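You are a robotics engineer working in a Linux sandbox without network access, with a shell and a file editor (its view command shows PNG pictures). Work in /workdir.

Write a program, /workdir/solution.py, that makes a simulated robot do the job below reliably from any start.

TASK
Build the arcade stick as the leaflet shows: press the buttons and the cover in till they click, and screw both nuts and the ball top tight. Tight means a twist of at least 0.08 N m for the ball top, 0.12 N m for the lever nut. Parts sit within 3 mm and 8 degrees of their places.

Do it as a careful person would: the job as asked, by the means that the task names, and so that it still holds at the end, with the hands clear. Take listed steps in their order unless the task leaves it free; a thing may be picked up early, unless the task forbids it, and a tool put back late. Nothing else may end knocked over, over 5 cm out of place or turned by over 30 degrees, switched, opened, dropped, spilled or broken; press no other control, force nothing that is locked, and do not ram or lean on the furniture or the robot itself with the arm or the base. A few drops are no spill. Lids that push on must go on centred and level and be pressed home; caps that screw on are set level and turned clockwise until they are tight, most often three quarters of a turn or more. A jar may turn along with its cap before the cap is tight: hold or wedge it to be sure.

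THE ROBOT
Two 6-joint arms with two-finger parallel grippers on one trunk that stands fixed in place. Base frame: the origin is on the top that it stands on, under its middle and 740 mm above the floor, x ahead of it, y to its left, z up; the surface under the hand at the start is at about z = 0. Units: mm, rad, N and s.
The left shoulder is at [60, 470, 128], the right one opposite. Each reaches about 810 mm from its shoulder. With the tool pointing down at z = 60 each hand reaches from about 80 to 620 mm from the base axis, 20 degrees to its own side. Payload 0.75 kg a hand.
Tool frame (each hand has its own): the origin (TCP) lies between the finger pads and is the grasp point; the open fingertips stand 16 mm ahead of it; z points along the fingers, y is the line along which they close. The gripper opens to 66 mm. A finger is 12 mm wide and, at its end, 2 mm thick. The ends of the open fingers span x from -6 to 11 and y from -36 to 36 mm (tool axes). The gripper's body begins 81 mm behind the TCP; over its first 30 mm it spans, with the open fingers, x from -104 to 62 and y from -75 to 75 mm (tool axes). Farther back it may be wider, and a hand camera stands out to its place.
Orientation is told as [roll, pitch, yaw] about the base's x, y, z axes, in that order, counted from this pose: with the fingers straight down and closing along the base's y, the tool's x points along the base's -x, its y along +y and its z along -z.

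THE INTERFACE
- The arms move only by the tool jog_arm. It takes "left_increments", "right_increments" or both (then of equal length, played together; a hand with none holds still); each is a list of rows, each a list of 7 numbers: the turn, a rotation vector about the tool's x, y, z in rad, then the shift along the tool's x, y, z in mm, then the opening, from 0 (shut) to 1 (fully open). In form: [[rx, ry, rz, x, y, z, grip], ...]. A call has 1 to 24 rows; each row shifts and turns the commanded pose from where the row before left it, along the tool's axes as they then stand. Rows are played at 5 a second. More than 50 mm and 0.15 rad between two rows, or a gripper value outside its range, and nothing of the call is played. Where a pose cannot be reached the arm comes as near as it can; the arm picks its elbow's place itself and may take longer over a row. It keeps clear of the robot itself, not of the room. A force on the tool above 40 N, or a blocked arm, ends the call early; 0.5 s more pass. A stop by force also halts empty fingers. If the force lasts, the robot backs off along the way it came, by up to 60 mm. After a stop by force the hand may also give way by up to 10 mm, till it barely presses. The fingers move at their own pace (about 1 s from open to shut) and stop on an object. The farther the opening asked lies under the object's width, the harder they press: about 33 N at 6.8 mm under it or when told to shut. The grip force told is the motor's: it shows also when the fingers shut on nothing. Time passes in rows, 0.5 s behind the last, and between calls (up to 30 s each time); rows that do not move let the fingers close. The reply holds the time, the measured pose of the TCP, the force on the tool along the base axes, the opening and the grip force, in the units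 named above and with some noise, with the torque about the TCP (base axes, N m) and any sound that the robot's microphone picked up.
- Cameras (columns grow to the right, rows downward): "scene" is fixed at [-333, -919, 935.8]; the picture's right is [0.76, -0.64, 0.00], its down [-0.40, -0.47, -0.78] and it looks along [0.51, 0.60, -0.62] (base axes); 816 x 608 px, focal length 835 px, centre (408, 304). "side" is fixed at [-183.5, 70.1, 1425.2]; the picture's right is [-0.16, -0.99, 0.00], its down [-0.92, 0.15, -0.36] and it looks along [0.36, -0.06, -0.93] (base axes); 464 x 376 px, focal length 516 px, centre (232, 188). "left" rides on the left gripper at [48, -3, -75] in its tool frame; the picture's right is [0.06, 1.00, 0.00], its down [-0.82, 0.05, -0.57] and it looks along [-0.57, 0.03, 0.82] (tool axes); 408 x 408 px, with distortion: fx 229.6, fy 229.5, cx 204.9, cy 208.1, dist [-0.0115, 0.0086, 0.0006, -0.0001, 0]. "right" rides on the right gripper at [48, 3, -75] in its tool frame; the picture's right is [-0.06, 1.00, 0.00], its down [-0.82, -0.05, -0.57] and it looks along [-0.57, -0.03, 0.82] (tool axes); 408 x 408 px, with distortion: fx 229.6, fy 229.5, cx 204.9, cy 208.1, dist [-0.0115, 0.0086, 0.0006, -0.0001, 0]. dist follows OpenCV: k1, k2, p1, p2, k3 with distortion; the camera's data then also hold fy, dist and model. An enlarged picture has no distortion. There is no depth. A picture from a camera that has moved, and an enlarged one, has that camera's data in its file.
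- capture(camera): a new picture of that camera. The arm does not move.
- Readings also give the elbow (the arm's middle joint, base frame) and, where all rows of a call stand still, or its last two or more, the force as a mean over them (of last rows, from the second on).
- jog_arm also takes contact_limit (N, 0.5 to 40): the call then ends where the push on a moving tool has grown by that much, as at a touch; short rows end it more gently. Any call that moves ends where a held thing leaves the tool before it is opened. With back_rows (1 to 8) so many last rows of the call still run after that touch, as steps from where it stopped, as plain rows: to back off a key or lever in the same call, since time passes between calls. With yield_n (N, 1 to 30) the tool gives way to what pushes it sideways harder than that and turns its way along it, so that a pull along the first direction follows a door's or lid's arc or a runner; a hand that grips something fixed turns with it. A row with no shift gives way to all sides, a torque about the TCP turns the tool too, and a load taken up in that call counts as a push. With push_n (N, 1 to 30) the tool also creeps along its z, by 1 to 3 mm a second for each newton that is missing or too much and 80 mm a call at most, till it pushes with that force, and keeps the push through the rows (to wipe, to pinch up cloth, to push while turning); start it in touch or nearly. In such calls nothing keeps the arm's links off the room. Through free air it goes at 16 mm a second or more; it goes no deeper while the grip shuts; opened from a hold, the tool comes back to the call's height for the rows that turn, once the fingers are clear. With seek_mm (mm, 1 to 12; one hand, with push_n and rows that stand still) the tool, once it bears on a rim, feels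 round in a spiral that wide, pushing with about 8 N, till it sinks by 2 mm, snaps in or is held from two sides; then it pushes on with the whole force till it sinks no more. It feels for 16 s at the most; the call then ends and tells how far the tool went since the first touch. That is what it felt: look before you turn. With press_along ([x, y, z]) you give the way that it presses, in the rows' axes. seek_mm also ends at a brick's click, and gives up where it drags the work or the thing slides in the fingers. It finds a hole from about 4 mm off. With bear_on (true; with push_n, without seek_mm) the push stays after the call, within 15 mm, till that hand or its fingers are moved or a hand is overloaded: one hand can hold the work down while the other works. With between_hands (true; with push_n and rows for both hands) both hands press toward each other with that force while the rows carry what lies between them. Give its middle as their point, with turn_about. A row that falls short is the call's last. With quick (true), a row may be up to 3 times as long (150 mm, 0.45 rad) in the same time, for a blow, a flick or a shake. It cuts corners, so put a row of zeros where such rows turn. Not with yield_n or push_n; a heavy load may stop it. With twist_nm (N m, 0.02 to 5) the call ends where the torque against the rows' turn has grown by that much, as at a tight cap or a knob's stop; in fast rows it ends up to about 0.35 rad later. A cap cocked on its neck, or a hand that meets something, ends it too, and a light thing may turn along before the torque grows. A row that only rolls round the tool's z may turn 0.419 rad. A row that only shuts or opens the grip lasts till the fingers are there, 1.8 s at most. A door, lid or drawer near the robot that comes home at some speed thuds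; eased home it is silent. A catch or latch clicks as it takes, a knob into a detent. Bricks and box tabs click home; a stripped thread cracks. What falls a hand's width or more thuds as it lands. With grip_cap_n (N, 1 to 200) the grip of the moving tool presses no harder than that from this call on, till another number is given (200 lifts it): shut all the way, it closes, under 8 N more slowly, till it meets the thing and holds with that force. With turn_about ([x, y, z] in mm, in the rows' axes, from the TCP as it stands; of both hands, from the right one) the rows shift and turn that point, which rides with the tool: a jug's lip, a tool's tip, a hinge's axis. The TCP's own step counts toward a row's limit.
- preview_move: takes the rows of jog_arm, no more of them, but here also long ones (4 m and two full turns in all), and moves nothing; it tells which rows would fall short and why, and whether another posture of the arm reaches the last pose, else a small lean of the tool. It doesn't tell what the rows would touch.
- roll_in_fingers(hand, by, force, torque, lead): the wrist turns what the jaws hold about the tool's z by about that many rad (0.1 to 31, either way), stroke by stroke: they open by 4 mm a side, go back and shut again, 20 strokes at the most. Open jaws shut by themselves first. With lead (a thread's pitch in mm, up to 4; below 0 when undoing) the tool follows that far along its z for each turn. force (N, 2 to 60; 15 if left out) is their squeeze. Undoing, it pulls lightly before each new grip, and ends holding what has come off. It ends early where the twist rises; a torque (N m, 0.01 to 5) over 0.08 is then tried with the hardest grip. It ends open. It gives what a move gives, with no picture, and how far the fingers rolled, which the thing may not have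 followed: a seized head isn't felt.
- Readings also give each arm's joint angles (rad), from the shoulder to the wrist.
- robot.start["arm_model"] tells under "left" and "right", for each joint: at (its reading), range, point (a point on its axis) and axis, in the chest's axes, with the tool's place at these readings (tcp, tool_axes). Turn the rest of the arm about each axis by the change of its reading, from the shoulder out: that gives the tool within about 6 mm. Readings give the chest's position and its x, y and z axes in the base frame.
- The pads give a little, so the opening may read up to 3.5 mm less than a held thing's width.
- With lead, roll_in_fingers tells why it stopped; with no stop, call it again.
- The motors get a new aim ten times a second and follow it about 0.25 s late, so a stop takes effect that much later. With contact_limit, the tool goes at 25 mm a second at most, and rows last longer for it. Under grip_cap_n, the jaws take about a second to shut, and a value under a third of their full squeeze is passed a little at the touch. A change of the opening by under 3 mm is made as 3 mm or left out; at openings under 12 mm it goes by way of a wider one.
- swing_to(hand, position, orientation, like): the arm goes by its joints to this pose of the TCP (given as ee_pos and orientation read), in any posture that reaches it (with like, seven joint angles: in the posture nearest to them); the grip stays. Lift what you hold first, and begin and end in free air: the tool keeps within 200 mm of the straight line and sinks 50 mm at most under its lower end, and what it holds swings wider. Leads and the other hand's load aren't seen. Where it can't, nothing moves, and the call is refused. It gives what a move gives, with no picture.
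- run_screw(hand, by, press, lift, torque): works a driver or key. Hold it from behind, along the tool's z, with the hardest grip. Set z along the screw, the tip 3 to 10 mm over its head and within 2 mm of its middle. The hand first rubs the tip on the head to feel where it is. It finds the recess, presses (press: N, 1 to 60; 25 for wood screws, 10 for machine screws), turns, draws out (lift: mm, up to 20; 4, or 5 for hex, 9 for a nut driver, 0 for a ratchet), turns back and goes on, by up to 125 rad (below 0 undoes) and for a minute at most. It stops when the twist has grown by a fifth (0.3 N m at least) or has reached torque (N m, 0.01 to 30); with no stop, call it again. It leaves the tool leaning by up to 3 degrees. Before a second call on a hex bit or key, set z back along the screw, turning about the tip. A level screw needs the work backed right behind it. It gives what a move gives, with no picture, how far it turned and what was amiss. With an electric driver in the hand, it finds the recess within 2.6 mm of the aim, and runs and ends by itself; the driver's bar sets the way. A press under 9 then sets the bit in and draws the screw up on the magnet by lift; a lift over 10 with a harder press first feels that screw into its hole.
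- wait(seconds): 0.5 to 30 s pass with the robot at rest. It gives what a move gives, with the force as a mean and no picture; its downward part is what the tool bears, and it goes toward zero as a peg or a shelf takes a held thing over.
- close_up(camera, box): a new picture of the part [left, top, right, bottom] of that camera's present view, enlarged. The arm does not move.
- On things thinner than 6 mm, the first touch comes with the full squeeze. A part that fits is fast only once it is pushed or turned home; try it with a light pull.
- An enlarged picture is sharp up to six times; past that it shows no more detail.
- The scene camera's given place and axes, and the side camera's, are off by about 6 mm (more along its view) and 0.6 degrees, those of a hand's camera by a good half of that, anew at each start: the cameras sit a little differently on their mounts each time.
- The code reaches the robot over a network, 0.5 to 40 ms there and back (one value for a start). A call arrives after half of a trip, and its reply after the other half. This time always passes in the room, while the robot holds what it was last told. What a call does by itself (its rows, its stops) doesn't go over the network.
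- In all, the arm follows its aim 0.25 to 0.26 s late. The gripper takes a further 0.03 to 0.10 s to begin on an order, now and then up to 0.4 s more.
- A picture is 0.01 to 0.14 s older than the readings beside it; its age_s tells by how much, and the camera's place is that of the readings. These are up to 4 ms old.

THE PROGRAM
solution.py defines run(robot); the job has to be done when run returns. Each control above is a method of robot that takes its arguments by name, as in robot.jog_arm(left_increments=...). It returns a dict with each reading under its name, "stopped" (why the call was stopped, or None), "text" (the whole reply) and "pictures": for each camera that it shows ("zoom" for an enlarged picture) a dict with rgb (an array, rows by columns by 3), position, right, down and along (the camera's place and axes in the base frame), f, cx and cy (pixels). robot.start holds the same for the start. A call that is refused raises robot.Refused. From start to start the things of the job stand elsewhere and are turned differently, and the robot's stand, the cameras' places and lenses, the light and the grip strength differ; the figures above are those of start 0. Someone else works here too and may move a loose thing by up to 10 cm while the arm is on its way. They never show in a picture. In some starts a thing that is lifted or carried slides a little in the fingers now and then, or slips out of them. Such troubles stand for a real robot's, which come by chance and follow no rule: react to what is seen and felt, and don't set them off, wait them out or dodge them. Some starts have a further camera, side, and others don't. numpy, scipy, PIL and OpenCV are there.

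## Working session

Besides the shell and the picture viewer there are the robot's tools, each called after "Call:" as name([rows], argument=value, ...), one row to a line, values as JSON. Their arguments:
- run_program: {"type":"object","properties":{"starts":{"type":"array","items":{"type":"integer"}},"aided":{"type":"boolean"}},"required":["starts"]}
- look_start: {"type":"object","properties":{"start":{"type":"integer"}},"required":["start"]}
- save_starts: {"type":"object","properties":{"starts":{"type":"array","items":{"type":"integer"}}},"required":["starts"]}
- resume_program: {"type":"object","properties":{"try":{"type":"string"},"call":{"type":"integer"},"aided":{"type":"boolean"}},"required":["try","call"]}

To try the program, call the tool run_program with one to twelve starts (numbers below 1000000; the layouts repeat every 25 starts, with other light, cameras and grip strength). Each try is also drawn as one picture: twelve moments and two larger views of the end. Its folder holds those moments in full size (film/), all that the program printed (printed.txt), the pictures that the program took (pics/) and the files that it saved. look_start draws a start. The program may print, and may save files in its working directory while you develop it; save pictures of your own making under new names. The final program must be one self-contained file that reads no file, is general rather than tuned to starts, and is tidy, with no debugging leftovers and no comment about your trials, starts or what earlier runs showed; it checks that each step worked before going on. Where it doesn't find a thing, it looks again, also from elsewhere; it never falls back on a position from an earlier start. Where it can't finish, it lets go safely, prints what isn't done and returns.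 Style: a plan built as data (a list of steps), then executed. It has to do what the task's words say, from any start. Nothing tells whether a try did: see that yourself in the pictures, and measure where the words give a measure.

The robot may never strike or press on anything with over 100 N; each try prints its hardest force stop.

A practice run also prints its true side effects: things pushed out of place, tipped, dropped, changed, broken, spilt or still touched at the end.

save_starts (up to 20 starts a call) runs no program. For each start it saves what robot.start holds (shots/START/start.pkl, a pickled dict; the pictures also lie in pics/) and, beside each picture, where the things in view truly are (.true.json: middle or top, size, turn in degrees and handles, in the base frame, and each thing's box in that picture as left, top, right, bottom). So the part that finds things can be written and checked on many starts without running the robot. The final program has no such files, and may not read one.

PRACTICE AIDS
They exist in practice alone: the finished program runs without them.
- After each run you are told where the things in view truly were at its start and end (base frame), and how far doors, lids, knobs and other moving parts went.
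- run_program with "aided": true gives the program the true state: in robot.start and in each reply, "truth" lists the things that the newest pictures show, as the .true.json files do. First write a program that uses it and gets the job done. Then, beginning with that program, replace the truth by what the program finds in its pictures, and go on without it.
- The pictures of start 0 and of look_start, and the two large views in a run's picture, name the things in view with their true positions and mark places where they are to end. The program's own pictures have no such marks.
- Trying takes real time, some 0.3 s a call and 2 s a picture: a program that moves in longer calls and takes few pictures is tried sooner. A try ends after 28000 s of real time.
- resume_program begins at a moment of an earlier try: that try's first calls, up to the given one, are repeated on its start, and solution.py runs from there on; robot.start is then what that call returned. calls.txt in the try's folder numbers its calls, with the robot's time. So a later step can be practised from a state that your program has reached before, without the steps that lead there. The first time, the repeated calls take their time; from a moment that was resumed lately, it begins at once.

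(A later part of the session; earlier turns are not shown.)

```bash
cd /workdir; cat src/e_room.py src/f_bench.py
```

```text
# ---------------------------------------------------------------- the room

BENCH_AREA = np.array([-30.0, -640.0, 700.0, 660.0])
CASE_AREA = level(270, 0, CASE_HEIGHT, -90 * DEG)
TRAY_FLOOR, RIM_HEIGHT, RIM_WIDTH = 4.0, 12.3, 3.2
TRAY_SIZES = {1: np.array([272.6, 232.5]), -1: np.array([272.6, 210.8])}
LEAFLET_FOOT = Prism(190, 420, 0, 6)
LEAFLET_SHEET = pose(turn((0, 25 * DEG, 0)), (-95, 0, 0)), [Prism(60, 420, 0, 300, 0, 30)]
UNDER_THE_MAT = Prism(4000, 4000, -100, -8)
ROBOT_SOLIDS = [cylinder(104, 0, 75), Prism(80, 110, 0, 170, 20), cylinder(70, 0, 1500)] + [
    solid for y in (470, -470) for solid in (Prism(204, 204, 0, 22, 55, 60, y), cylinder(135, 0, 165, 60, y))]


@dataclass
class Tray:
    pose: np.ndarray
    size: np.ndarray

    @cached_property
    def solids(self):
        (wide, deep), thick, high = self.size + 1, RIM_WIDTH + 1, RIM_HEIGHT + 0.5
        return [Prism(wide, deep, -20, -4)] + [
            solid for k in (-0.5, 0.5) for solid in (Prism(thick, deep, 0, high, 0, k * (wide - thick)),
                                                     Prism(wide, thick, 0, high, 0, 0, k * (deep - thick)))]

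    def moved(self, x, y, spin):
        return Tray(self.pose @ level(x, y, 0, spin / self.size[0]), self.size)

    def rim(self):
        """Rows of point, tangent and contrast along both edges of the rim's bright top."""
        rows, signs = [], np.array([(1, 1), (-1, 1), (-1, -1), (1, -1), (1, 1)])
        for inset, contrast in ((0, DARKER), (RIM_WIDTH, LIGHTER)):
            corners = carry(self.pose, np.c_[signs * (self.size / 2 - inset), np.full(5, RIM_HEIGHT)])
            rows += [with_contrast(np.c_[np.linspace(a, b, 50)[2:-2], np.tile(unit(b - a), (46, 1))], contrast)
                     for a, b in zip(corners, corners[1:])]
        return np.vstack(rows)

    def fitted(self, views):
        """The tray, moved so that its rim lies where the pictures show it."""
        def misses(values):
            points = self.moved(*values).rim()[:, :3]
            return np.concatenate([values / 5] + [
                ((view.pixels(carry(inverse(view.pose), points[shown])) - goals) * pull).sum(1) for view, shown, goals, pull in found])

        values = np.zeros(3)
        for reach in (7, 4, 2.5, 1.5):
            rows, found = self.moved(*values).rim(), []
            for view in views:
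                into, scale = inverse(view.pose), 0.85 * view.focal[0] / view.pose[2, 3]
                shown = view.shows(carry(into, rows[:, :3])) & (length(carry(into, rows[:, :3])) < 500)
                if shown.sum() > 10:
                    pixels, normals = edge_pixels(view, rows[shown], into)
                    offsets, trust = find_edges(view, pixels, normals, rows[shown, 6:], reach * scale)
                    found.append((view, shown, pixels + offsets[:, None] * normals, normals * trust[:, None] * 2 / scale / reach))
            values = least_squares(misses, values, loss="cauchy", xtol=1e-3, ftol=1e-3).x
        return self.moved(*values)


def find_on_mat(mat, xs, ys, size, area):
    """The pose of the rectangle of this size, its middle within an area, that best explains a gap in the mat."""
    half = int(length(np.array(size)) / 4) + 8
    x, y = np.meshgrid(*[2.0 * np.arange(-half, half + 1)] * 2)
    inside = np.outer((ys > area[1]) & (ys < area[3]), (xs > area[0]) & (xs < area[2]))
    best = []
    for yaw in np.arange(-20, 20.1, 0.5) * DEG:
        apart = Prism(*size, -99, 99).distance(carry(level(0, 0, 0, -yaw), np.dstack([x, y, 0 * x])))
        kernel = np.float32(apart * np.exp(-0.5 * (apart / 4) ** 2))
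        _, score, _, (i, j) = cv2.minMaxLoc(cv2.filter2D(mat, -1, kernel, borderType=cv2.BORDER_CONSTANT) * inside)
        best.append((score, xs[i], ys[j], 0, yaw))
    return level(*max(best)[1:])


class Room:
    """What stands on and round the bench."""

    def __init__(self):
        self.case = CASE_AREA
        self.trays = []
        self.leaflet = None
        self.walls = []
        self.loose = []
        self.fitted = []    # their poses are given on the case
        self.tones = {}     # the colour of each kind

    def map_furniture(self, views):
        """Finds the trays, the leaflet and the walls where no picture shows the green mat."""
        xs, ys = np.arange(-60, 780, 2.0), np.arange(-700, 720, 2.0)
        green = np.full((len(ys), len(xs)), -9, np.float32)
        for view in (view for view in views if view.dist.any()):
            pixels, known = flatten(view, inverse(view.pose), xs, ys)
            green = np.maximum(green, np.where(known > 0, view.sample(view.tones, pixels) @ np.float32([0, -0.25, 1]), -9))
        low, high = np.percentile(green[green > -9], (15, 75))
        mat = np.float32(np.clip(2 * (green - low) / (high - low) - 1, -0.7, 0.7) * (green > -9))
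        for side, size in TRAY_SIZES.items():
            rough = find_on_mat(mat, xs, ys, size + 4, (200, side * 300 - 110, 400, side * 300 + 110))
            self.trays.append(Tray(rough, size).fitted(views))
        self.leaflet = find_on_mat(mat, xs, ys, (LEAFLET_FOOT.wide, LEAFLET_FOOT.deep), (480, -130, 680, 130))
        far, left = xs[np.cumsum(mat[np.abs(np.abs(ys) - 400) < 100].sum(0) * (xs > 550)).argmax()], \
            ys[np.cumsum(mat[:, np.abs(xs - 400) < 200].sum(1) * (ys > 480)).argmax()]
        self.walls = [Prism(400, 4000, 0, 2000, 0, far + 200), Prism(4000, 400, 0, 2000, 0, 0, left + 200)]

    def place_case(self, seen):
        self.case = level(*seen[:2, 3], CASE_HEIGHT, yaw_of(seen))

    def floor(self, place):
        on_tray = any(tray.solids[0].distance(carry(inverse(tray.pose), (*place[:2], -10))) < -2 for tray in self.trays)
        return TRAY_FLOOR if on_tray else 0.0

    def parts(self, kind):
        return [thing for thing in self.loose if thing.kind is kind]

    def surplus(self):
        """The loose things of those kinds of which the map holds more than there are."""
        kinds = [thing.kind for thing in self.loose + self.fitted]
        return [thing for thing in self.loose if kinds.count(thing.kind) > thing.kind.count]

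    def on_case(self):
        return [(thing.pose, thing.kind.form.solids) for thing in self.fitted]

    def furniture(self):
        bodies = [(np.eye(4), ROBOT_SOLIDS + self.walls), (np.eye(4), [UNDER_THE_MAT]), (self.case, CASE_SOLIDS)]
        if self.leaflet is not None:
            bodies += [(self.leaflet, [LEAFLET_FOOT]), (self.leaflet @ LEAFLET_SHEET[0], LEAFLET_SHEET[1])]
        return bodies + [(self.case @ place, solids) for place, solids in self.on_case()]

    def obstacles(self, apart_from=None):
        return (self.furniture() + [(tray.pose, tray.solids) for tray in self.trays]
                + [(thing.pose, thing.kind.form.solids) for thing in self.loose if thing is not apart_from])

    def in_sight(self, eye, place):
        ray = place + np.arange(0, 300, 3.0)[:, None] * unit(eye - place)
        return clearance(self.furniture(), ray[ray[:, 2] < eye[2]], 0.0) > 0

    def add(self, view, things):
        """Enters sightings of standing parts in the map; of two at one place the surer one stays."""
        for thing in things:
            thing.pose = level(*thing.place[:2], self.floor(thing.place), yaw_of(thing.pose))
            if self.in_sight(view.pose[:3, 3], thing.place + UP * min(thing.kind.form.height, 30)) and self.enter(thing):
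                face = carry(inverse(view.pose) @ thing.pose, thing.kind.form.face)
                self.tones[thing.kind] = np.median(view.sample(view.tones, view.pixels(face)), axis=0)

    def enter(self, thing):
        rivals = [other for other in self.loose if thing.shades(other.middle) or other.shades(thing.middle)]
        if any(other.merit >= thing.merit for other in rivals):
            return False
        self.loose = [other for other in self.loose if other not in rivals] + [thing]
        return True

    def strays(self, view, kind):
        """Places where a picture shows the colour of a kind that no known part accounts for."""
        wanted, into, view = self.tones[kind], inverse(view.pose), copy(view)
        view.free = view.free.copy()
        for thing, frame in [(thing, into) for thing in self.loose] + [(thing, into @ self.case) for thing in self.fitted]:
            points = carry(frame @ thing.pose, thing.kind.form.skin)
            if resemblance(self.tones[thing.kind], wanted) > 0.05 and points[:, 2].min() > 20:
                view.cover(points[cv2.convexHull(np.float32(points[:, :2] / points[:, 2:]), returnPoints=False)[:, 0]],
                           2 * view.focal[0] / points[:, 2].min())
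        eye, height, places = view.pose[:3, 3], min(kind.form.radius, 14), []
        for ray in colour_patches(view, wanted, kind.form.radius * view.focal[0] / eye[2]) @ view.pose[:3, :3].T:
            high, low = (eye + ray * (z + height - eye[2]) / min(ray[2], -1e-3) for z in (CASE_HEIGHT, 0))
            place = high if CASE_BODY.distance(carry(inverse(self.case), high - UP * 2 * height)) < 0 else low
            if (place[:2] > BENCH_AREA[:2]).all() and (place[:2] < BENCH_AREA[2:]).all() and self.in_sight(eye, place):
                places.append(place)
        return places


def clearance(bodies, points, margins):
    """How far, up to 25 mm, points keep from the bodies beyond their margins."""
    margins = np.broadcast_to(margins, len(points))
    least = 25.0
    for place, solids in bodies:
        local = carry(inverse(place), points)
        near = ((local[:, 2] - margins < max(solid.high for solid in solids) + least)
                & (np.hypot(local[:, 0], local[:, 1]) - margins < max(solid.extent for solid in solids) + least))
        if near.any():
            least = min(least, (distance_to(solids, local[near]) - margins[near]).min())
    return least


# ---------------------------------------------------------------- getting about

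WIDE_SEARCH, CLOSE_SEARCH = (8, 6, 6, 4, 4, 3, 2, 1.5, 1.2), (8, 6, 6, 4, 4, 3, 2.4, 2, 2)
# Looks of the left hand, mirrored for the right: aim (x, y), yaw and pitch in degrees, distance.
CALIBRATION_LOOKS = [((0, 30), 0, 0, 290), ((-10, -20), 45, 0, 220), ((20, 80), 0, 0, 170),
                     ((-20, 40), -50, 28, 310), ((0, 50), -95, 32, 320), ((10, 50), -130, 20, 260),
                     ((-10, -10), -140, 0, 230), ((20, -30), -70, 0, 190), ((-20, 60), -90, -8, 200)]
SURVEY_LOOKS = [((300, 70), -90, 0, 390), ((80, 270), -170, 20, 390), ((300, 240), -90, 0, 390),
                ((550, 340), 0, 8, 390), ((330, 410), 90, 0, 390)]
SURVEY_BOXES = [None, [0, 0, 208, 208], [200, 0, 408, 208]]


def sight_pose(target, yaw, pitch, distance, angle=10 * DEG):
    """The tool's pose that shows a target at a distance, this far off the fingers' direction."""
    sight = np.array([48 - distance * np.sin(angle), 0, distance * np.cos(angle) - 75])
    return tool_pose(target, yaw, pitch) @ shift(*-sight)


def square(place, reach):
    return np.r_[np.maximum(place[:2] - reach, BENCH_AREA[:2]), np.minimum(place[:2] + reach, BENCH_AREA[2:])]


class Rig:
    """Both hands in the room: calibration, free moves and the survey."""

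    def __init__(self, robot):
        self.hands = [Hand(robot, side) for side in ("left", "right")]
        self.busy = self.hands[0]
        self.room = Room()

    def other(self, hand):
        return self.hands[hand is self.hands[0]]

    def gap(self, hand, postures, width, load=None, apart_from=None):
        return clearance(self.room.obstacles(apart_from), *hand.skin(postures, width, load))

    def ways(self, hand, goal):
        """Paths to a posture, the plainest first."""
        def over(joints, height):
            here = hand.pose_at(joints)
            return joints if here[2, 3] >= height else hand.reach(raised(here, height - here[2, 3]), joints)

        ends = hand.joints, goal
        yield [goal]
        for height in (120, 150, 190):
            yield [over(joints, height) for joints in ends] + [goal]
        for x, y, height in ((330, 330, 170), (300, 230, 200), (380, 400, 230)):
            hubs = [hand.reach(pose(hand.pose_at(joints)[:3, :3], (x, hand.sign * y, height)), joints) for joints in ends]
            yield [over(ends[0], 120)] + hubs + [over(goal, 120), goal]

    def travel(self, hand, goal):
        """Moves a hand to a posture, round whatever stands in the way."""
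        if goal is None:
            raise Trouble(f"the {hand.side} hand cannot reach there")
        if not hand.anchored:
            hand.anchor()
        enough = min(15.0, self.gap(hand, [hand.joints, goal], hand.width, hand.held) - 1)
        best = (-np.inf, None)
        for stops in self.ways(hand, goal):
            path = [hand.joints]
            for stop in stops:
                if stop is not None and np.abs(stop - path[-1]).max() > 1e-4:
                    path += hand.route(stop, path[-1])
            halves = [(a + b) / 2 for a, b in zip(path, path[1:])]
            best = max(best, (self.gap(hand, path + halves, hand.width, hand.held), path), key=lambda entry: entry[0])
            if best[0] >= enough:
                break
        if best[0] < min(enough, 0.0):
            raise Trouble(f"the {hand.side} hand finds no free way")
        hand.go(best[1][1:] or [goal])
        if length(hand.miss(hand.pose_at(goal))) > 20:
            hand.anchored = False
            raise Trouble(f"the {hand.side} hand did not get where it was sent")

    def park(self, hand):
        aside = tool_pose((330, hand.sign * 400, 240), 0)
        if length(hand.miss(aside)) > 30:
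            self.travel(hand, hand.reach(aside))

    def take_turn(self, hand):
        self.park(self.other(hand))
        self.busy = hand

    def sight_case(self, view, reach, turns):
        trials = search_case(view, inverse(view.pose) @ self.room.case, reach, np.arange(-turns, turns + 1, 2.5) * DEG)
        fits = [fit_case(view, trial, (30, 30, 30, 0.1, 0.1, 0.1), WIDE_SEARCH, self.room.fitted) for trial in trials[:3]]
        best = max(fits, key=lambda fit: fit.matched)
        return best if best.share > 0.6 and best.matched > 150 else None

    def search_for_case(self, hand):
        """Finds the case anew from high above."""
        self.take_turn(hand)
        for yaw in (0, -45, 45):
            aim = self.room.case[:3, 3] + (0, hand.sign * 30, 0)
            self.travel(hand, hand.reach_near(sight_pose(aim, hand.sign * yaw * DEG, 0, 290)))
            view = hand.look()
            fit = self.sight_case(view, 120, 35)
            if fit:
                self.room.place_case(view.pose @ fit.seen)
                return
        raise Trouble("the case is not to be found")

    def calibrate(self):
        room, sightings = self.room, []
        fingers = {hand: hand.find_fingers(hand.look()) for hand in self.hands}
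        for hand in self.hands:
            self.take_turn(hand)
            for (x, y), yaw, pitch, distance in CALIBRATION_LOOKS:
                aim = room.case[:3, 3] + (x, hand.sign * y, 0)
                self.travel(hand, hand.reach_near(sight_pose(aim, hand.sign * yaw * DEG, pitch * DEG, distance)))
                view = hand.look()
                known = sum(seen_by is hand for seen_by, _, _ in sightings)
                fit = self.sight_case(view, *((30, 5) if known else (110, 20)))
                if fit:
                    sightings.append((hand, view.joints, fit))
                    if len(sightings) == 1:
                        room.place_case(view.pose @ fit.seen)
                    if known in (0, 3):
                        room.case = calibrate(self.hands, fingers, sightings, room.case)
            if sum(seen_by is hand for seen_by, _, _ in sightings) < 4:
                raise Trouble(f"the {hand.side} camera does not find the case")
        room.case = calibrate(self.hands, fingers, sightings, room.case)

    def survey(self, aside=0):
        """Maps the bench; the looks are turned aside by so many degrees."""
        views = []
        for hand in self.hands[::-1]:
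            self.take_turn(hand)
            hand.jaws = 1.0
            for (x, y), yaw, pitch, distance in SURVEY_LOOKS:
                aim = np.array([x, hand.sign * y, 0])
                self.travel(hand, hand.reach_near(sight_pose(aim, hand.sign * (yaw + aside) * DEG, pitch * DEG, distance)))
                views += [hand.look(box) for box in SURVEY_BOXES]
        if self.room.leaflet is None:
            self.room.map_furniture(views)
        for view in views:
            self.room.add(view, detect(view, KINDS, square(view.pose[:3, 3], 400)))
```

```bash
cd /workdir; cat src/g_skills.py
```

```text
# ---------------------------------------------------------------- picking parts up and putting them down

PAD_MIDDLE = 3.4
STANDOFF = 70.0
AHEAD_BOX = [84, 10, 324, 250]
PITCHES = np.array([0, 12, -12, 22, -22, 32, -30, 40]) * DEG
PITCH_COST = 1 / (4 * DEG)


@dataclass
class Grasp:
    hand: Hand
    thing: Thing
    on_part: np.ndarray
    opening: float
    cost: float


def shortfall(gap):
    return np.inf if gap < 0.5 else 12 / gap + max(0.0, 6 - gap)


def cheapest(entries):
    return min(entries, key=lambda entry: entry[0], default=(np.inf, None))


def loose_sigma(form, lean):
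    return 4, 4, 4, lean, lean, 3 * DEG if form.symmetry else 1e-4


class Handler(Rig):
    """Finds loose parts, takes them, and sets them down."""

    def __init__(self, robot):
        super().__init__(robot)
        self.failed = []    # poses of the tool in which it got no hold

    def grasp(self, hand, thing, on_part, pitch):
        """What speaks against taking a part in this way where it stands."""
        tool, width = thing.pose @ on_part, thing.kind.form.grip_width
        joints = hand.reach(tool)
        before = None if joints is None else hand.reach(tool @ shift(0, 0, -STANDOFF), joints)
        if before is None or abs(joints[5]) > 2.7:
            return Grasp(hand, thing, on_part, width, np.inf)
        postures = [joints + t * (before - joints) for t in (0, 0.15, 0.3, 0.6, 1)]
        cost, opening = shortfall(self.gap(hand, postures, width + 12, apart_from=thing)), width + 12
        if cost > 3:
            cost, opening = min((cost, opening), (3 + shortfall(self.gap(hand, postures, width + 7, apart_from=thing)), width + 7))
        cost += 8 * sum(length((tool - other)[:3, 3]) < 12 and abs(tool[:3, 1] @ other[:3, 1]) > 0.9 for other in self.failed)
        return Grasp(hand, thing, on_part, opening, cost + abs(pitch) * PITCH_COST + 0.4 * abs(joints[5]))

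    def grasps(self, hand, thing, pitch):
        """The few best ways for a hand to take a part with its fingers leaning by a pitch."""
        if length((thing.place - hand.chain.shoulder)[:2]) > 620 + 200 * np.sin(abs(pitch)):
            return []
        form = thing.kind.form
        found = [self.grasp(hand, thing, form.grasp(yaw, pitch), pitch) for yaw in form.grip_yaws]
        return sorted((grasp for grasp in found if grasp.cost < np.inf), key=lambda grasp: grasp.cost)[:2]

    def placing(self, hand, form, in_hand, seat, turns, heights, roll=0.0):
        """The best turn of a part on a seat, as a cost and the part's pose.

        in_hand is the part's pose in the tool's frame; the fingers have to be free at the two heights
        over the seat, and on the way through a clockwise roll.
        """
        found = []
        inward = unit((self.room.case[:3, 3] - seat[:3, 3]) * (1, 1, 0))
        for yaw in turns:
            placed = seat @ level(0, 0, 0, yaw)
            tools = [raised(placed, height) @ inverse(in_hand) for height in heights]
            tools += [raised(placed @ level(0, 0, 0, -t * roll), heights[0]) @ inverse(in_hand)
                      for t in np.linspace(0, 1, int(roll / 0.4) + 1)[1:]]
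            postures = [hand.reach(tools[0])]
            while postures[-1] is not None and len(postures) < len(tools):
                postures.append(hand.reach(tools[len(postures)], postures[-1]))
            if postures[-1] is not None and max(abs(joints[5]) for joints in postures) < 2.85:
                cost = shortfall(self.gap(hand, postures, form.grip_width + 6) + 2)
                cost += 1.5 * (1 - tools[0][:3, 0] @ inward) + 0.2 * (abs(postures[0][5]) + abs(postures[0][5] - hand.joints[5]))
                found.append((cost, placed))
        return cheapest(found)

    def measure(self, view, thing):
        """The pose in which a loose part stands."""
        form, prior = thing.kind.form, inverse(view.pose) @ thing.pose
        fit = search_form(view, form, prior, loose_sigma(form, 0.4 * DEG), 3)
        note("  raw", twist_of(inverse(prior) @ fit.seen)[:3], fit.matched, fit.tried)
        seen = view.pose @ weigh(form, fit.seen, prior, (5, 5, 1.2))
        return level(*seen[:3, 3], yaw_of(seen))

    def sight_again(self, view, thing):
        """Renews the map round a part from a close look; gives the part where it still stands there."""
        room, area = self.room, square(thing.place, 60 + thing.kind.form.radius)
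        room.trays = [tray.fitted([view]) for tray in room.trays]
        room.loose.remove(thing)
        room.add(view, detect(view, [thing.kind], area, 0.5) + detect(view, [kind for kind in KINDS if kind is not thing.kind], area))
        for found in room.loose:
            if found.kind is thing.kind and length(found.place - thing.place) < 14:
                period = thing.kind.form.symmetry
                found.pose = level(*found.place, yaw_of(thing.pose) + (period and wrap(yaw_of(found.pose) - yaw_of(thing.pose), period)))
                return found
        return None

    def look_round(self, place, kind):
        """Looks at the surroundings of a place from several sides, till one more part of a kind shows."""
        known = len(self.room.parts(kind))
        hand = min(self.hands, key=lambda hand: length(place - hand.chain.shoulder))
        self.take_turn(hand)
        hand.jaws = 1.0
        for side in (0, 90, -90):
            yaw = hand.chain.bearing(place) + side * DEG
            self.travel(hand, hand.reach_near(sight_pose(place, yaw, 0, 320, 16 * DEG)))
            view = hand.look_at(place, 135)
            self.room.add(view, detect(view, KINDS, square(place, 170)))
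            if len(self.room.parts(kind)) > known:
                return

    def pick(self, grasp):
        hand, form = grasp.hand, grasp.thing.kind.form
        self.take_turn(hand)
        hand.jaws = 1.0
        self.travel(hand, hand.reach(grasp.thing.pose @ grasp.on_part @ shift(0, 0, -STANDOFF)))
        view = hand.look(AHEAD_BOX)
        thing = self.sight_again(view, grasp.thing)
        if thing is None:
            self.look_round(grasp.thing.place, grasp.thing.kind)
            raise Trouble(f"the {grasp.thing.kind.name} is no longer where it was")
        if self.grasp(hand, thing, grasp.on_part, 0).cost > grasp.cost + 6:
            raise Trouble(f"something is in the way of the {thing.kind.name}")
        thing.pose = self.measure(view, thing)
        note("found", thing.place, grasp.thing.place, thing.score)
        hand.jaws = grasp.opening / FULL_OPENING
        hand.go(hand.line(thing.pose @ grasp.on_part @ shift(0, 0, -26), 14))
        view = hand.look(AHEAD_BOX)
        thing.pose = self.measure(view, thing)
        if likeness(view, form, inverse(view.pose) @ thing.pose, 0.2) < 0.4:
            self.room.loose.remove(thing)
            self.look_round(thing.place, thing.kind)
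            raise Trouble(f"the {thing.kind.name} has moved")
        tool = thing.pose @ grasp.on_part
        self.failed.append(tool)
        hand.settle(tool, 1.4, 7.0, (1, 1, 0.8))
        if length(hand.miss(tool)) > 3.5:
            raise Trouble(f"the fingers do not get round the {thing.kind.name}")
        hand.set_opening(0, grip_cap_n=200)
        note("width", hand.width, hand.miss(tool), hand.reading("force"))
        hand.held = Thing(thing.kind, inverse(hand.pose) @ thing.pose)
        self.room.loose.remove(thing)
        self.feel(hand, (0.8, 3.0, 0.8))
        self.failed.pop()
        hand.rise(45)

    def feel(self, hand, doubt):
        """Measures how the part sits in the fingers; doubt is how far it may have shifted, along the tool's axes."""
        held = hand.held
        form = held.kind.form
        if not hand.holds(form):
            raise Trouble(f"the {held.kind.name} is not between the fingers")
        view = hand.look(AHEAD_BOX)
        prior = inverse(hand.mount) @ held.pose
        fit = search_form(view, form, prior, loose_sigma(form, 0.1 * DEG), 5)
        pads = inverse(hand.mount) @ shift(PAD_MIDDLE, 0, TIP - form.grip_depth)
        swung = [pads @ twist((0, 0, 0, 0, angle * DEG, 0)) @ inverse(pads) @ prior for angle in (0, 8, -8, 17, -17)]
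        tipped = max((search_form(view, form, start, loose_sigma(form, 4 * DEG), 5) for start in swung), key=lambda fit: fit.share)
        change = twist_of(inverse(prior) @ tipped.seen)
        note("  tipped ", change[:3], change[3:] / DEG, tipped.matched, tipped.tried)
        if tipped.share > 1.15 * fit.share:
            fit = tipped
        change = twist_of(inverse(held.pose) @ hand.mount @ fit.seen)
        note("  in hand", held.pose[:3, :3] @ change[:3], change[3:] / DEG, fit.matched, fit.tried, "w", hand.width)
        slid = abs(np.cross(unit(prior[:3, 3]), fit.seen[:3, 3])[0])
        held.pose = hand.mount @ weigh(form, fit.seen, prior, np.add(doubt, (slid, 0, 1.5 * slid)), inverse(hand.mount))
        note("held", held.place)

    def let_go(self, hand, rise):
        hand.set_opening(hand.held.kind.form.grip_width + 7)
        hand.held = None
        hand.go(hand.line(hand.pose @ shift(0, 0, -rise), 9))

    def free_spots(self, radius, near):
        """Flat, empty places on the bench, those nearest to a place first."""
        circle = np.vstack([spots(2 * radius * k / 4, 0) for k in range(1, 5)] + [ring(2 * radius, 0).rim(0, 6)[:, :3]])
        grid = np.array([(x, y, 0.0) for x in range(100, 520, 20) for y in range(-400, 401, 20)])
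        for spot in grid[np.argsort(length(grid - near))]:
            spot = spot + UP * self.room.floor(spot)
            if clearance(self.room.obstacles(), circle + spot + UP * 1.0, 0.0) > 2:
                yield level(*spot)

    def put_down(self, hand, taker):
        """Sets the held part down where the taker can take it with its fingers straight down."""
        held = hand.held
        form = held.kind.form
        near = np.array([330.0, 60 * (hand.sign + taker.sign) + 100 * (hand is taker) * hand.sign, 0])
        for spot in islice(self.free_spots(form.radius + 22, near), 40):
            cost, placed = self.placing(hand, form, held.pose, spot, np.arange(0, 360, 30) * DEG, (0, 40))
            if cost < 10 and any(grasp.cost < 6 for grasp in self.grasps(taker, Thing(held.kind, placed), 0)):
                break
        else:
            raise Trouble(f"there is no room to set the {held.kind.name} down")
        self.travel(hand, hand.reach(raised(placed, 40) @ inverse(held.pose)))
        self.feel(hand, (0.5, 0.5, 0.5))
        hand.follow(hand.line(raised(placed, -2) @ inverse(held.pose), 7))
        place = (hand.pose @ held.pose)[:3, 3]
        self.room.loose.append(Thing(held.kind, level(*place[:2], placed[2, 3], yaw_of(placed))))
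        self.let_go(hand, 45)
```

```bash
cd /workdir; cat src/h_fit.py src/i_job.py; cat dev/dbg.py dev/full.py dev/harness.py dev/off.py dev/ed.py dev/build.sh dev/sum.py
```

```text
# ---------------------------------------------------------------- fitting parts to the case

RELAY_COST = 14.0
AIMS = [(0, 0), (0, 0), (1.1, 0), (-1.1, 0), (0, 1.1), (0, -1.1), (2, 0), (-2, 0)]
TWIST_MARGIN = 0.12
THREAD_PITCH = 1.0


@dataclass
class Step:
    kind: Kind
    method: str             # lay, click or screw
    seat: np.ndarray        # on the case, or on the part named as the base
    entry: float            # how far over the seat the part first meets anything
    release: float = 0.0    # how far over the seat the fingers let go
    base: Kind = None
    twist: float = 0.0      # what a screwed part is tightened to
    stroke: float = 0.0     # how far the wrist may turn there


class Fitter(Handler):
    """Brings parts to their seats, fastens them and checks them."""

    def seat_of(self, step):
        bases = [thing.pose for thing in self.room.fitted if thing.kind is step.base]
        return bases[0] @ step.seat if bases else step.seat

    def seating(self, hand, step, in_hand):
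        """The best turn of a part on its seat, as a cost and the part's pose on the case."""
        form, seat = step.kind.form, self.room.case @ self.seat_of(step)
        tips = carry(seat @ inverse(in_hand), UP * TIP)[2]
        cost, placed = self.placing(hand, form, in_hand, seat, np.arange(0, 6.28, form.symmetry or 15 * DEG),
                                    (max(step.release, CASE_HEIGHT + 3 - tips), step.entry + 30), step.stroke)
        return cost, None if placed is None else inverse(self.room.case) @ placed

    def choose(self, step):
        """The best grasp of a part for a step, and whether its hand can go on to the seat with it."""
        form, best, seatings = step.kind.form, (np.inf, None), {}
        for pitch in PITCHES:
            if best[0] < abs(pitch) * PITCH_COST + 2:
                break
            for thing in self.room.parts(step.kind):
                for grasp in (grasp for hand in self.hands for grasp in self.grasps(hand, thing, pitch)):
                    key = grasp.hand, pitch, form.symmetry and yaw_of(grasp.on_part)
                    if key not in seatings:
                        seatings[key] = self.seating(grasp.hand, step, inverse(grasp.on_part))[0]
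                    cost = grasp.cost + min(seatings[key], RELAY_COST) + 20 * max(0.0, 0.2 - thing.merit)
                    best = cheapest([best, (cost, (grasp, seatings[key] < RELAY_COST))])
        if best[1] is None:
            raise Trouble(f"no {step.kind.name} is within reach")
        return best[1]

    def fetch(self, step):
        """Gives a hand that holds the part of a step so that it can seat it."""
        for _ in range(4):
            grasp, direct = self.choose(step)
            note("grasp", grasp.hand.side, grasp.thing.place, grasp.cost, grasp.opening, tilt_of(grasp.on_part) / DEG, direct)
            self.pick(grasp)
            if direct:
                return grasp.hand
            upright = [inverse(step.kind.form.grasp(yaw, 0)) for yaw in step.kind.form.grip_yaws[:2]]
            self.put_down(grasp.hand, min(self.hands, key=lambda hand: min(self.seating(hand, step, way)[0] for way in upright)))
        raise Trouble(f"no hand gets a good hold of the {step.kind.name}")

    def find_case(self, hand, view, seated=None):
        """The pose of the case as this hand's camera sees it; a part that is held, or just seated, hides some of it."""
        room = self.room
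        covers = [] if seated is None else [(seated.pose, seated.kind.form.solids)]
        covers += [(inverse(room.case) @ hand.pose @ hand.held.pose, hand.held.kind.form.solids)] if hand.held else []
        into, sigma = inverse(view.pose) @ room.case, (4, 4, 2, 0.2 * DEG, 0.2 * DEG, 1 * DEG)
        fit = fit_case(view, into, sigma, CLOSE_SEARCH[2:], room.fitted, covers)
        if fit.share < 0.6 or length((fit.seen - into)[:3, 3]) > 2.5:
            starts = [fit.seen] + [into @ shift(*spot) for spot in spots(12, 0)[::2]]
            fit = max((fit_case(view, start, sigma, CLOSE_SEARCH, room.fitted, covers) for start in starts), key=lambda fit: fit.share)
        change = twist_of(inverse(into) @ fit.seen)
        note("  case", change[:3], change[3:] / DEG, fit.matched, fit.tried)
        if fit.share < (0.4 if length((fit.seen - into)[:3, 3]) < 5 else 0.55):
            raise CaseLost("the case is not where it was")
        room.place_case(view.pose @ fit.seen)
        return view.pose @ fit.seen

    def hover(self, hand, step):
        """Brings the held part high over its seat; gives its pose there on the case."""
        placed = self.seating(hand, step, hand.held.pose)[1]
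        if placed is None:
            raise Trouble(f"the {hand.side} hand cannot seat the {step.kind.name}")
        self.travel(hand, hand.reach(raised(self.room.case @ placed, step.entry + 30) @ inverse(hand.held.pose)))
        self.feel(hand, (0.5, 0.5, 0.5))
        return placed

    def line_up(self, hand, step, placed, aim):
        """Brings the held part just over its seat; gives the pose of the tool with the part seated."""
        case = self.find_case(hand, hand.look())
        for tolerance in (0.6, 0.7, 0.8, 1.0, 1.2):
            hand.go(hand.line(raised(case @ placed, step.entry + 3.5) @ inverse(hand.held.pose) @ shift(*aim, 0), 8))
            case = self.find_case(hand, hand.look())
            tool = case @ placed @ inverse(hand.held.pose) @ shift(*aim, 0)
            note("off", hand.miss(tool) - UP * step.entry)
            if length(hand.miss(tool)[:2]) < tolerance:
                break
        return tool

    def sink(self, hand, step, tool):
        """Lowers the part into its seat; tells whether it went in."""
        for depth in np.linspace(step.entry, step.release, int((step.entry - step.release) / 9) + 2)[1:]:
            hand.follow(hand.line(raised(tool, depth - 1), 3))
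            note("down", depth, hand.miss(tool), hand.reading("force"))
            if hand.miss(tool)[2] > depth + 2.5:
                return False
        return True

    def start_thread(self, hand, step, tool):
        """Turns the part on its thread under a light push; a pull tells whether the thread has taken."""
        hand.follow(hand.line(raised(tool, step.entry - 4), 2))
        note("touch", hand.miss(tool), hand.reading("force"))
        axis, path = shift(*(tool @ hand.held.pose)[:3, 3]), [hand.joints]
        for t in eased(step.stroke / 0.13):
            turned = axis @ level(0, 0, step.entry - 4, -t * step.stroke) @ inverse(axis) @ tool
            path.append(hand.joints_for(turned, path[-1]))
        hand.follow(path[1:])
        low = hand.pose
        note("turned", hand.miss(turned), hand.reading("force"))
        for pull in (2.0, 4.0, 7.0):
            hand.follow(hand.line(raised(low, pull), 2))
            note("pulled", hand.miss(low), hand.reading("force"))
            if hand.reading("force")[2] < -8:
                hand.follow(hand.line(low, 2))
                return True
        return False

    def insert(self, hand, step):
        """Leaves the held part on its seat, or started on its thread; gives its pose on the case."""
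        for aim in AIMS:
            placed = self.hover(hand, step)
            tool = self.line_up(hand, step, placed, aim)
            if (self.start_thread if step.method == "screw" else self.sink)(hand, step, tool):
                self.let_go(hand, step.entry - step.release + 30)
                return placed
            hand.follow(hand.line(raised(pose(hand.pose[:3, :3], tool[:3, 3]), step.entry + 8), 6))
        raise Trouble(f"the {step.kind.name} does not go onto its seat")

    def inspect(self, hand, step, placed):
        """Looks at a seat; gives the pose on the case of the part that is there, or None."""
        form = step.kind.form
        hand.jaws = 1.0
        tool = tool_pose(carry(self.room.case @ placed, UP * max(form.height, -placed[2, 3])) + UP * 45, yaw_of(hand.pose))
        self.travel(hand, hand.reach(tool, hand.joints))
        case = self.find_case(hand, hand.look(), Thing(step.kind, placed))
        view = hand.look(AHEAD_BOX)
        into = inverse(view.pose) @ case
        covers = [(into @ place, solids) for place, solids in self.room.on_case()]
        covers += [(into, [CASE_BODY])] * (step.kind is not BOARD)
        heights = np.arange(0, (step.entry if step.method == "screw" else 0) + 1, 2.5)
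        fit = max((search_form(view, form, into @ raised(placed, height), loose_sigma(form, 0.2 * DEG), 2, covers)
                   for height in heights), key=lambda fit: fit.matched)
        note("seated", twist_of(inverse(into @ placed) @ fit.seen) / [1, 1, 1, DEG, DEG, DEG], fit.matched, fit.tried,
             step.kind.has_colour(*colours_of(view, form, fit.seen)))
        doubt = (0.2, 0.2, 6) if step.method == "screw" else (2, 2, 0.3)
        return inverse(into) @ weigh(form, fit.seen, into @ placed, doubt) if fit.share > 0.5 else None

    def press(self, hand, step, placed):
        """Presses on the part with shut fingers till it snaps in."""
        top = carry(self.room.case @ placed, UP * step.kind.form.height)
        tool = pose(hand.pose[:3, :3], top) @ shift(-PAD_MIDDLE, 0, -TIP)
        hand.set_opening(0)
        hand.settle(raised(tool, 9), 1.8)
        hand.follow(hand.line(raised(tool, -2), 3))
        for force in (9, 15, 21, 26, 31):
            if not hand.snaps:
                hand.push(force - 6, force)
                note("push", force, hand.miss(tool), hand.reading("force"), hand.snaps)
        hand.go(hand.line(raised(tool, 25), 10))
        if not hand.snaps:
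            raise Trouble(f"the {step.kind.name} did not click")

    def screw(self, hand, step, placed):
        """Runs a started part down its thread and tightens it."""
        form, opening = step.kind.form, step.kind.form.grip_width + 8
        # The wrist's axis stands a little off the thread's, which keeps the part away from the edge of the pads.
        middle = np.array([np.cos(step.stroke / 2), np.sin(step.stroke / 2), 0])
        on_part = tool_pose(UP * (TIP + 3.5), 0) @ shift(*middle * -5 * max(0.0, middle[0]))
        turned = self.seating(hand, step, inverse(on_part))[1]
        if turned is None:
            raise Trouble(f"the {hand.side} hand cannot turn the {step.kind.name}")
        hand.jaws = opening / FULL_OPENING
        over = step.entry + form.height
        self.travel(hand, hand.reach(raised(self.room.case @ turned @ on_part, over + 6)))
        tool = self.find_case(hand, hand.look(), Thing(step.kind, placed)) @ turned @ on_part
        left = (inverse(self.seat_of(step)) @ placed)[2, 3]
        hand.settle(raised(tool, over), 1.3)
        hand.settle(raised(tool, max(left, 0)), 1.3, 5.0, (1, 1, 0.5))
        hand.relax()
        wrist = hand.joints[5]
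        while left > -5:
            goal = raised(tool, max(left, 0))
            note("left", left, hand.miss(goal), hand.reading("force"))
            if length(hand.miss(goal)[:2]) > 4:
                raise Trouble(f"the fingers have wandered off the {step.kind.name}")
            angle = hand.strokes(step.stroke, goal[:3, 3])
            note("     ", angle, hand.miss(goal), hand.reading("force"), hand.reading("wrist_torque")[2], hand.width)
            if not hand.holds(form):
                raise Trouble(f"the {step.kind.name} is not between the fingers")
            hand.wind_back(wrist, opening)
            if angle is None:
                tight = hand.tighten(step.twist + TWIST_MARGIN) and hand.holds(form)
                hand.wind_back(hand.joints[5] if tight else wrist, opening)
                if tight:
                    hand.rise(over + 10, 7.0)
                    return
            left -= THREAD_PITCH * (angle or 1.0) / (2 * np.pi)
        raise Trouble(f"the {step.kind.name} does not get tight")


# ---------------------------------------------------------------- the job

ATTEMPTS = 8


class Defeat(Exception):
    """A step cannot be done."""


class Job(Fitter):
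    """Works through a plan, and gets over mishaps on the way."""

    def search(self, kind):
        """Looks for a kind of which the map holds no part."""
        for thing in self.room.surplus():
            if not self.room.parts(kind):
                self.look_round(thing.place, kind)
        for aside in (35, -35):
            if not self.room.parts(kind):
                self.survey(aside)
        if not self.room.parts(kind):
            raise Defeat(f"no {kind.name} is to be seen")

    def recover(self, hand, trouble):
        """Gets the hand clear, and finds again what is lost."""
        held = hand.held
        if held is None or not hand.holds(held.kind.form):
            hand.held = None
            hand.set_opening(max(hand.width + 8, 30))
        place = hand.pose[:3, 3]
        if self.gap(hand, [hand.joints], hand.width, hand.held) < 15:
            hand.rise(50)
        if held is not None and hand.held is None:
            self.look_round(place * (1, 1, 0), held.kind)
        if isinstance(trouble, CaseLost):
            self.search_for_case(hand)

    def carry_out(self, step):
        placed = None
        for hand in self.hands:
            hand.snaps = 0
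        for _ in range(ATTEMPTS):
            try:
                if placed is None:
                    if self.busy.held is None:
                        self.search(step.kind)
                        self.fetch(step)
                    placed = self.insert(self.busy, step)
                found = self.inspect(self.busy, step, placed)
                if found is None:
                    placed = None
                    raise Trouble(f"the {step.kind.name} is not on its seat")
                if step.method != "lay":
                    (self.press if step.method == "click" else self.screw)(self.busy, step, found)
                self.room.fitted.append(Thing(step.kind, found if step.method == "lay" else placed))
                return
            except Trouble as trouble:
                print(f"Trying again: {trouble}")
                with suppress(Trouble):
                    self.recover(self.busy, trouble)
        raise Defeat(f"the {step.kind.name} could not be fitted")

    def withdraw(self):
        """Sets down what is still held, and takes both hands away from the work."""
        for hand in self.busy, self.other(self.busy):
            with suppress(Trouble):
                if hand.held is not None:
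                    self.put_down(hand, hand)
            with suppress(Trouble):
                self.park(hand)


def note(*words):
    pass


def seat(spot, z):
    return level(*spot, z)


LEVER_SPOT, BOARD_SPOT = (LEVER_POCKET.x, LEVER_POCKET.y), (BOARD_POCKET.x, BOARD_POCKET.y)
PLAN = ([Step(BOARD, "lay", seat(BOARD_SPOT, -23.2), 23), Step(COVER, "click", seat(BOARD_SPOT, -7), 7, 3)]
        + [Step(WHITE, "click", seat(hole, -17), 17, 6) for hole in SMALL_HOLES]
        + [Step(kind, "click", seat(hole, -17), 17, 6)
           for kind, hole in zip((RED, RED, YELLOW, YELLOW, GREEN, GREEN, BLUE, BLUE), LARGE_HOLES)]
        + [Step(LEVER, "lay", seat(LEVER_SPOT, -27.2), 27.2)]
        + [Step(NUT, "screw", seat(stud, 2.2), 5, twist=0.12, stroke=4 * ROLL_STEP) for stud in STUDS]
        + [Step(kind, "lay", shift(0, 0, 29.3), 40, base=LEVER) for kind in (SLEEVE, DISC)]
        + [Step(BALL, "screw", shift(0, 0, 61.3), 8, base=LEVER, twist=0.08, stroke=10 * ROLL_STEP)])


def run(robot):
    job = Job(robot)
    try:
        job.calibrate()
        job.survey()
        for step in PLAN:
            job.carry_out(step)
    except (Trouble, Defeat, robot.Refused) as reason:
        print(f"Stopped: {reason}")
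    job.withdraw()
    left = [step.kind.name for step in PLAN[len(job.room.fitted):]]
    print(f"Not done: {', '.join(left)}" if left else "The arcade stick is built.")

_fit_edges = fit_edges
DRAW = [False, 0]
PENDING = {}
def fit_edges(view, edges, prior, sigma, reaches, start=None):
    fit = _fit_edges(view, edges, prior, sigma, reaches, start)
    if DRAW[0] and sys._getframe(2).f_code.co_name not in ('detect', 'find_fallen'):
        if not hasattr(view, 'name'): view.name = f'o{DRAW[1].n:04d}'
        if fit.share > getattr(view, 'best', -1):
            view.best = fit.share; PENDING[view.name] = view, [(edges(fit.seen), fit.seen)]
    return fit
def flush():
    for name, (view, items) in PENDING.items(): overlay(view, items, name)
    PENDING.clear()
_checkpoint = checkpoint
def checkpoint(job, label=''):
    flush(); _checkpoint(job, label)
def upgrade(job, draw=True):
    job.__class__ = Job
    job.busy = getattr(job, 'busy', job.hands[0])
    for h in job.hands:
        h.snaps = getattr(h, 'snaps', 0); h.anchored = getattr(h, 'anchored', h.command is not None)
        if len(h.learnt) == 2: h.learnt = h.learnt[[0, 1, 1, 0, 0]]; h.way = h.way.astype(int)
    DRAW[:] = draw, job.hands[0].robot
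    return job
def note(*words):
    if words[0] == 'lag': return open('lag.txt', 'a').write(' '.join(str(w) for w in (getattr(DRAW[1], "n", ""), *words)) + '\n')
    print(f'{getattr(DRAW[1], "n", "")}  ', *[round(float(w), 2) if isinstance(w, (float, np.floating)) else w for w in words])
def steps(job, ks):
    for k in ks:
        print(f'== step {k} {PLAN[k].kind.name}'); t = time.time()
        job.carry_out(PLAN[k])
        checkpoint(job, f'step {k} done, {time.time() - t:.0f} s real, clock {job.busy.reply["clock"]}')
_run = run
_carry = Job.carry_out
def _step(job, step):
    k = PLAN.index(step) if False else [s is step for s in PLAN].index(True)
    if k == 0:
        DRAW[:] = True, job.hands[0].robot
        n = [t.kind for t in job.room.loose]
        print('map off:', {kind.name: n.count(kind) for kind in KINDS if n.count(kind) != kind.count})
        checkpoint(job, 'surveyed')
    print(f'== step {k} {step.kind.name}'); t = time.time()
    _carry(job, step)
    checkpoint(job, f'step {k} done, {time.time() - t:.0f} s real, clock {job.busy.reply["clock"]}')
Job.carry_out = _step
_print = print
LOG = []
def print(*a):
    LOG.append(' '.join(str(x) for x in a)); open('log.txt', 'a').write(LOG[-1] + '\n')
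    if LOG[-1].startswith(('Try', 'Stop', 'Not done', 'The arc', 'map off')): _print(getattr(DRAW[1], 'n', ''), LOG[-1][:150])
def run(robot):
    _run(Counter(robot))
_recover = Job.recover
def _rec(job, *a):
    checkpoint(job, 'trouble'); _recover(job, *a)
Job.recover = _rec


import pickle, time, os, sys, traceback
np.set_printoptions(precision=2, suppress=True, linewidth=200)
class Counter:
    def __init__(self, robot, n=0):
        self._r, self.n, self.start, self.Refused = robot, n, robot.start, getattr(robot, 'Refused', Exception)
        self.trace = open('trace.txt', 'w')
    def __getattr__(self, name):
        f = getattr(self._r, name)
        def call(**k):
            self.n += 1
            t0 = time.time(); r = f(**k); dt = time.time() - t0; gap = t0 - self.__dict__.get('last', t0); self.last = time.time()
            self.trace.write(f'[{gap:.1f}+{dt:.1f}s c={r.get("clock")}] ')
            if name not in ('capture', 'close_up'):
                side = k.get('hand') or ('left' if 'left_increments' in k else 'right')
                t = r.get('text', '')
                extra = [l for l in t.split('\n') if l and not l.startswith(('left_', 'right_', 'clock', 'chest'))]
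                self.trace.write(f"{self.n} {name} {side} rows={len(k.get(side + '_increments', []))} p={r[side + '_ee_pos']} F={r[side + '_force']} w={r[side + '_width']} g={r[side + '_finger_force']} stop={r['stopped']} {extra}\n")
            else:
                self.trace.write(f"{self.n} {name} {k}\n")
            self.trace.flush()
            return r
        return call
def _names():
    return {id(v): k for k, v in globals().items() if isinstance(v, (Kind, Form)) or (isinstance(v, type) and v.__module__ == Kind.__module__)} | {id(k.form): k.name for k in KINDS}
def dump(obj, f):
    names = _names()
    class P(pickle.Pickler):
        def persistent_id(self, o): return 'ROBOT' if isinstance(o, Counter) else names.get(id(o))
    with open(f, 'wb') as o: P(o).dump(obj)
def undump(f, robot=None):
    forms = {k.name: k.form for k in KINDS}
    class U(pickle.Unpickler):
        def persistent_load(self, k): return robot if k == 'ROBOT' else forms.get(k) or globals()[k]
    return U(open(f, 'rb')).load()
def checkpoint(job, label=''):
    robot = job.hands[0].robot
    for h in job.hands: h.reply = {k: v for k, v in h.reply.items() if k != 'pictures'}
    dump(job, f'ck_{robot.n}.pkl'); label and print(f'[ck {robot.n}] {label}')
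def restore(robot, name, n):
    robot = Counter(robot, n)
    return undump(f'/workdir/runs/{name}/ck_{n}.pkl', robot)
def overlay(view, items, name):
    s = 2
    im = cv2.resize(view.rgb[:, :, ::-1], None, fx=s, fy=s, interpolation=cv2.INTER_CUBIC)
    for rows, seen in items:
        for p in (view.pixels(carry(seen, rows[:, :3])) + .5) * s - .5:
            cv2.circle(im, (int(p[0] + .5), int(p[1] + .5)), 1, (255, 0, 255), -1)
    cv2.imwrite(name + '.jpg', im)
# offline access to checkpoints and pictures of a dev run
import sys, glob, json; sys.path.insert(0, '/workdir/dev')
exec(open('/workdir/dev/sol.py').read()); exec(open('/workdir/dev/harness.py').read())
from util import load, mont
def ck(run, n): return undump(f'/workdir/runs/{run}/ck_{n}.pkl')
def pics(run): return sorted(glob.glob(f'/workdir/runs/{run}/pics/*.png'), key=lambda f: int(f.split('/')[-1].split('_')[0]))
def pic_of(run, n):
    "the picture taken at harness call n (full runs)"
    calls = [l.split('] ', 1)[1].split()[:2] for l in open(f'/workdir/runs/{run}/trace.txt')]
    ns = [int(a) for a, b in calls if b in ('capture', 'close_up')]
    fs = [f for f in pics(run) if not f.split('/')[-1].startswith('000')]
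    return load(fs[len(fs) - len(ns) + ns.index(n)][:-4])
def drawn(view, items):
    overlay(view, items, '/workdir/v/_o'); return cv2.imread('/workdir/v/_o.jpg')
def vw(job, run, n, side, width=None):
    h=job.hands[side]; p=pic_of(run,n); h.joints=h.chain.solve(View(p).told@inverse(h.told_mount),h.joints)
    if width is None:
        import re
        for l in open(f'/workdir/runs/{run}/trace.txt'):
            w=l.split('] ',1)[1].split()
            if int(w[0])>n: break
            if w[2]==h.side: width=float(re.search(r' w=([\d.]+)',l)[1])
    h.width=width; return h.view_of(p)
def judged(view, rows, seen, reach=1.2, s=2):
    im = cv2.resize(view.rgb[:, :, ::-1], None, fx=s, fy=s, interpolation=cv2.INTER_CUBIC)
    px,nr=edge_pixels(view,rows,seen); off,tr=find_edges(view,px,nr,rows[:,6:],reach)
    for p,o,t in zip((px+.5)*s-.5,off,tr):
        cv2.circle(im,(int(p[0]+.5),int(p[1]+.5)),2,(0,255,0) if t>.15 and abs(o)<reach/2 else (0,0,255) if t>.15 else (255,128,0),-1)
    return im
def sub(p,a,b):
    p='/workdir/src/'+p; s=open(p).read(); assert s.count(a)>=1,(p,a); open(p,'w').write(s.replace(a,b))
def between(p,a,b,new):
    p='/workdir/src/'+p; s=open(p).read(); i=s.index(a); j=s.index(b,i) if b else len(s); open(p,'w').write(s[:i]+new+s[j:])
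#!/bin/bash
# usage: dev/build.sh [extra files appended]
cd /workdir; cat src/*.py "$@" > solution.py; cat src/*.py > dev/sol.py; python3 -m py_compile solution.py && wc -l solution.py
import sys,re,numpy as np
for run in sys.argv[1:]:
    T=open(f'/workdir/runs/{run}/log.txt').read(); out=[]
    for part in T.split('== step ')[1:]:
        L=part.split('\n'); k=L[0].split()[0]
        g=re.findall(r'grasp (\w)\w+ \[.*?\] (\S+) \S+ (\S+) (\w+)',part)
        offs=len(re.findall(r' off ',part)); hov=len(re.findall(r' held ',part))-len(re.findall(r' width ',part))
        push=re.findall(r'push (\d+)',part); tw=re.findall(r'twist (\S+)',part)
        s=f"{k}:"+','.join(f"{a}{float(c):.0f}"+(f"p{float(p):.0f}" if float(p) else '')+('' if d=='True' else 'R') for a,c,p,d in g)+f" o{offs}"+(f" H{hov}" if hov>1 else '')+(f" f{push[-1]}" if push else '')+(f" t{'/'.join(tw[-2:])}" if tw else '')
        out.append(s)
    print(run,' | '.join(out))
    for l in re.findall(r'(?:Trying again: |Stopped: |Not done: ).*(?:\n\[ck \d+)?',T): print('    ',l.replace('\n',' ')[:170])
```

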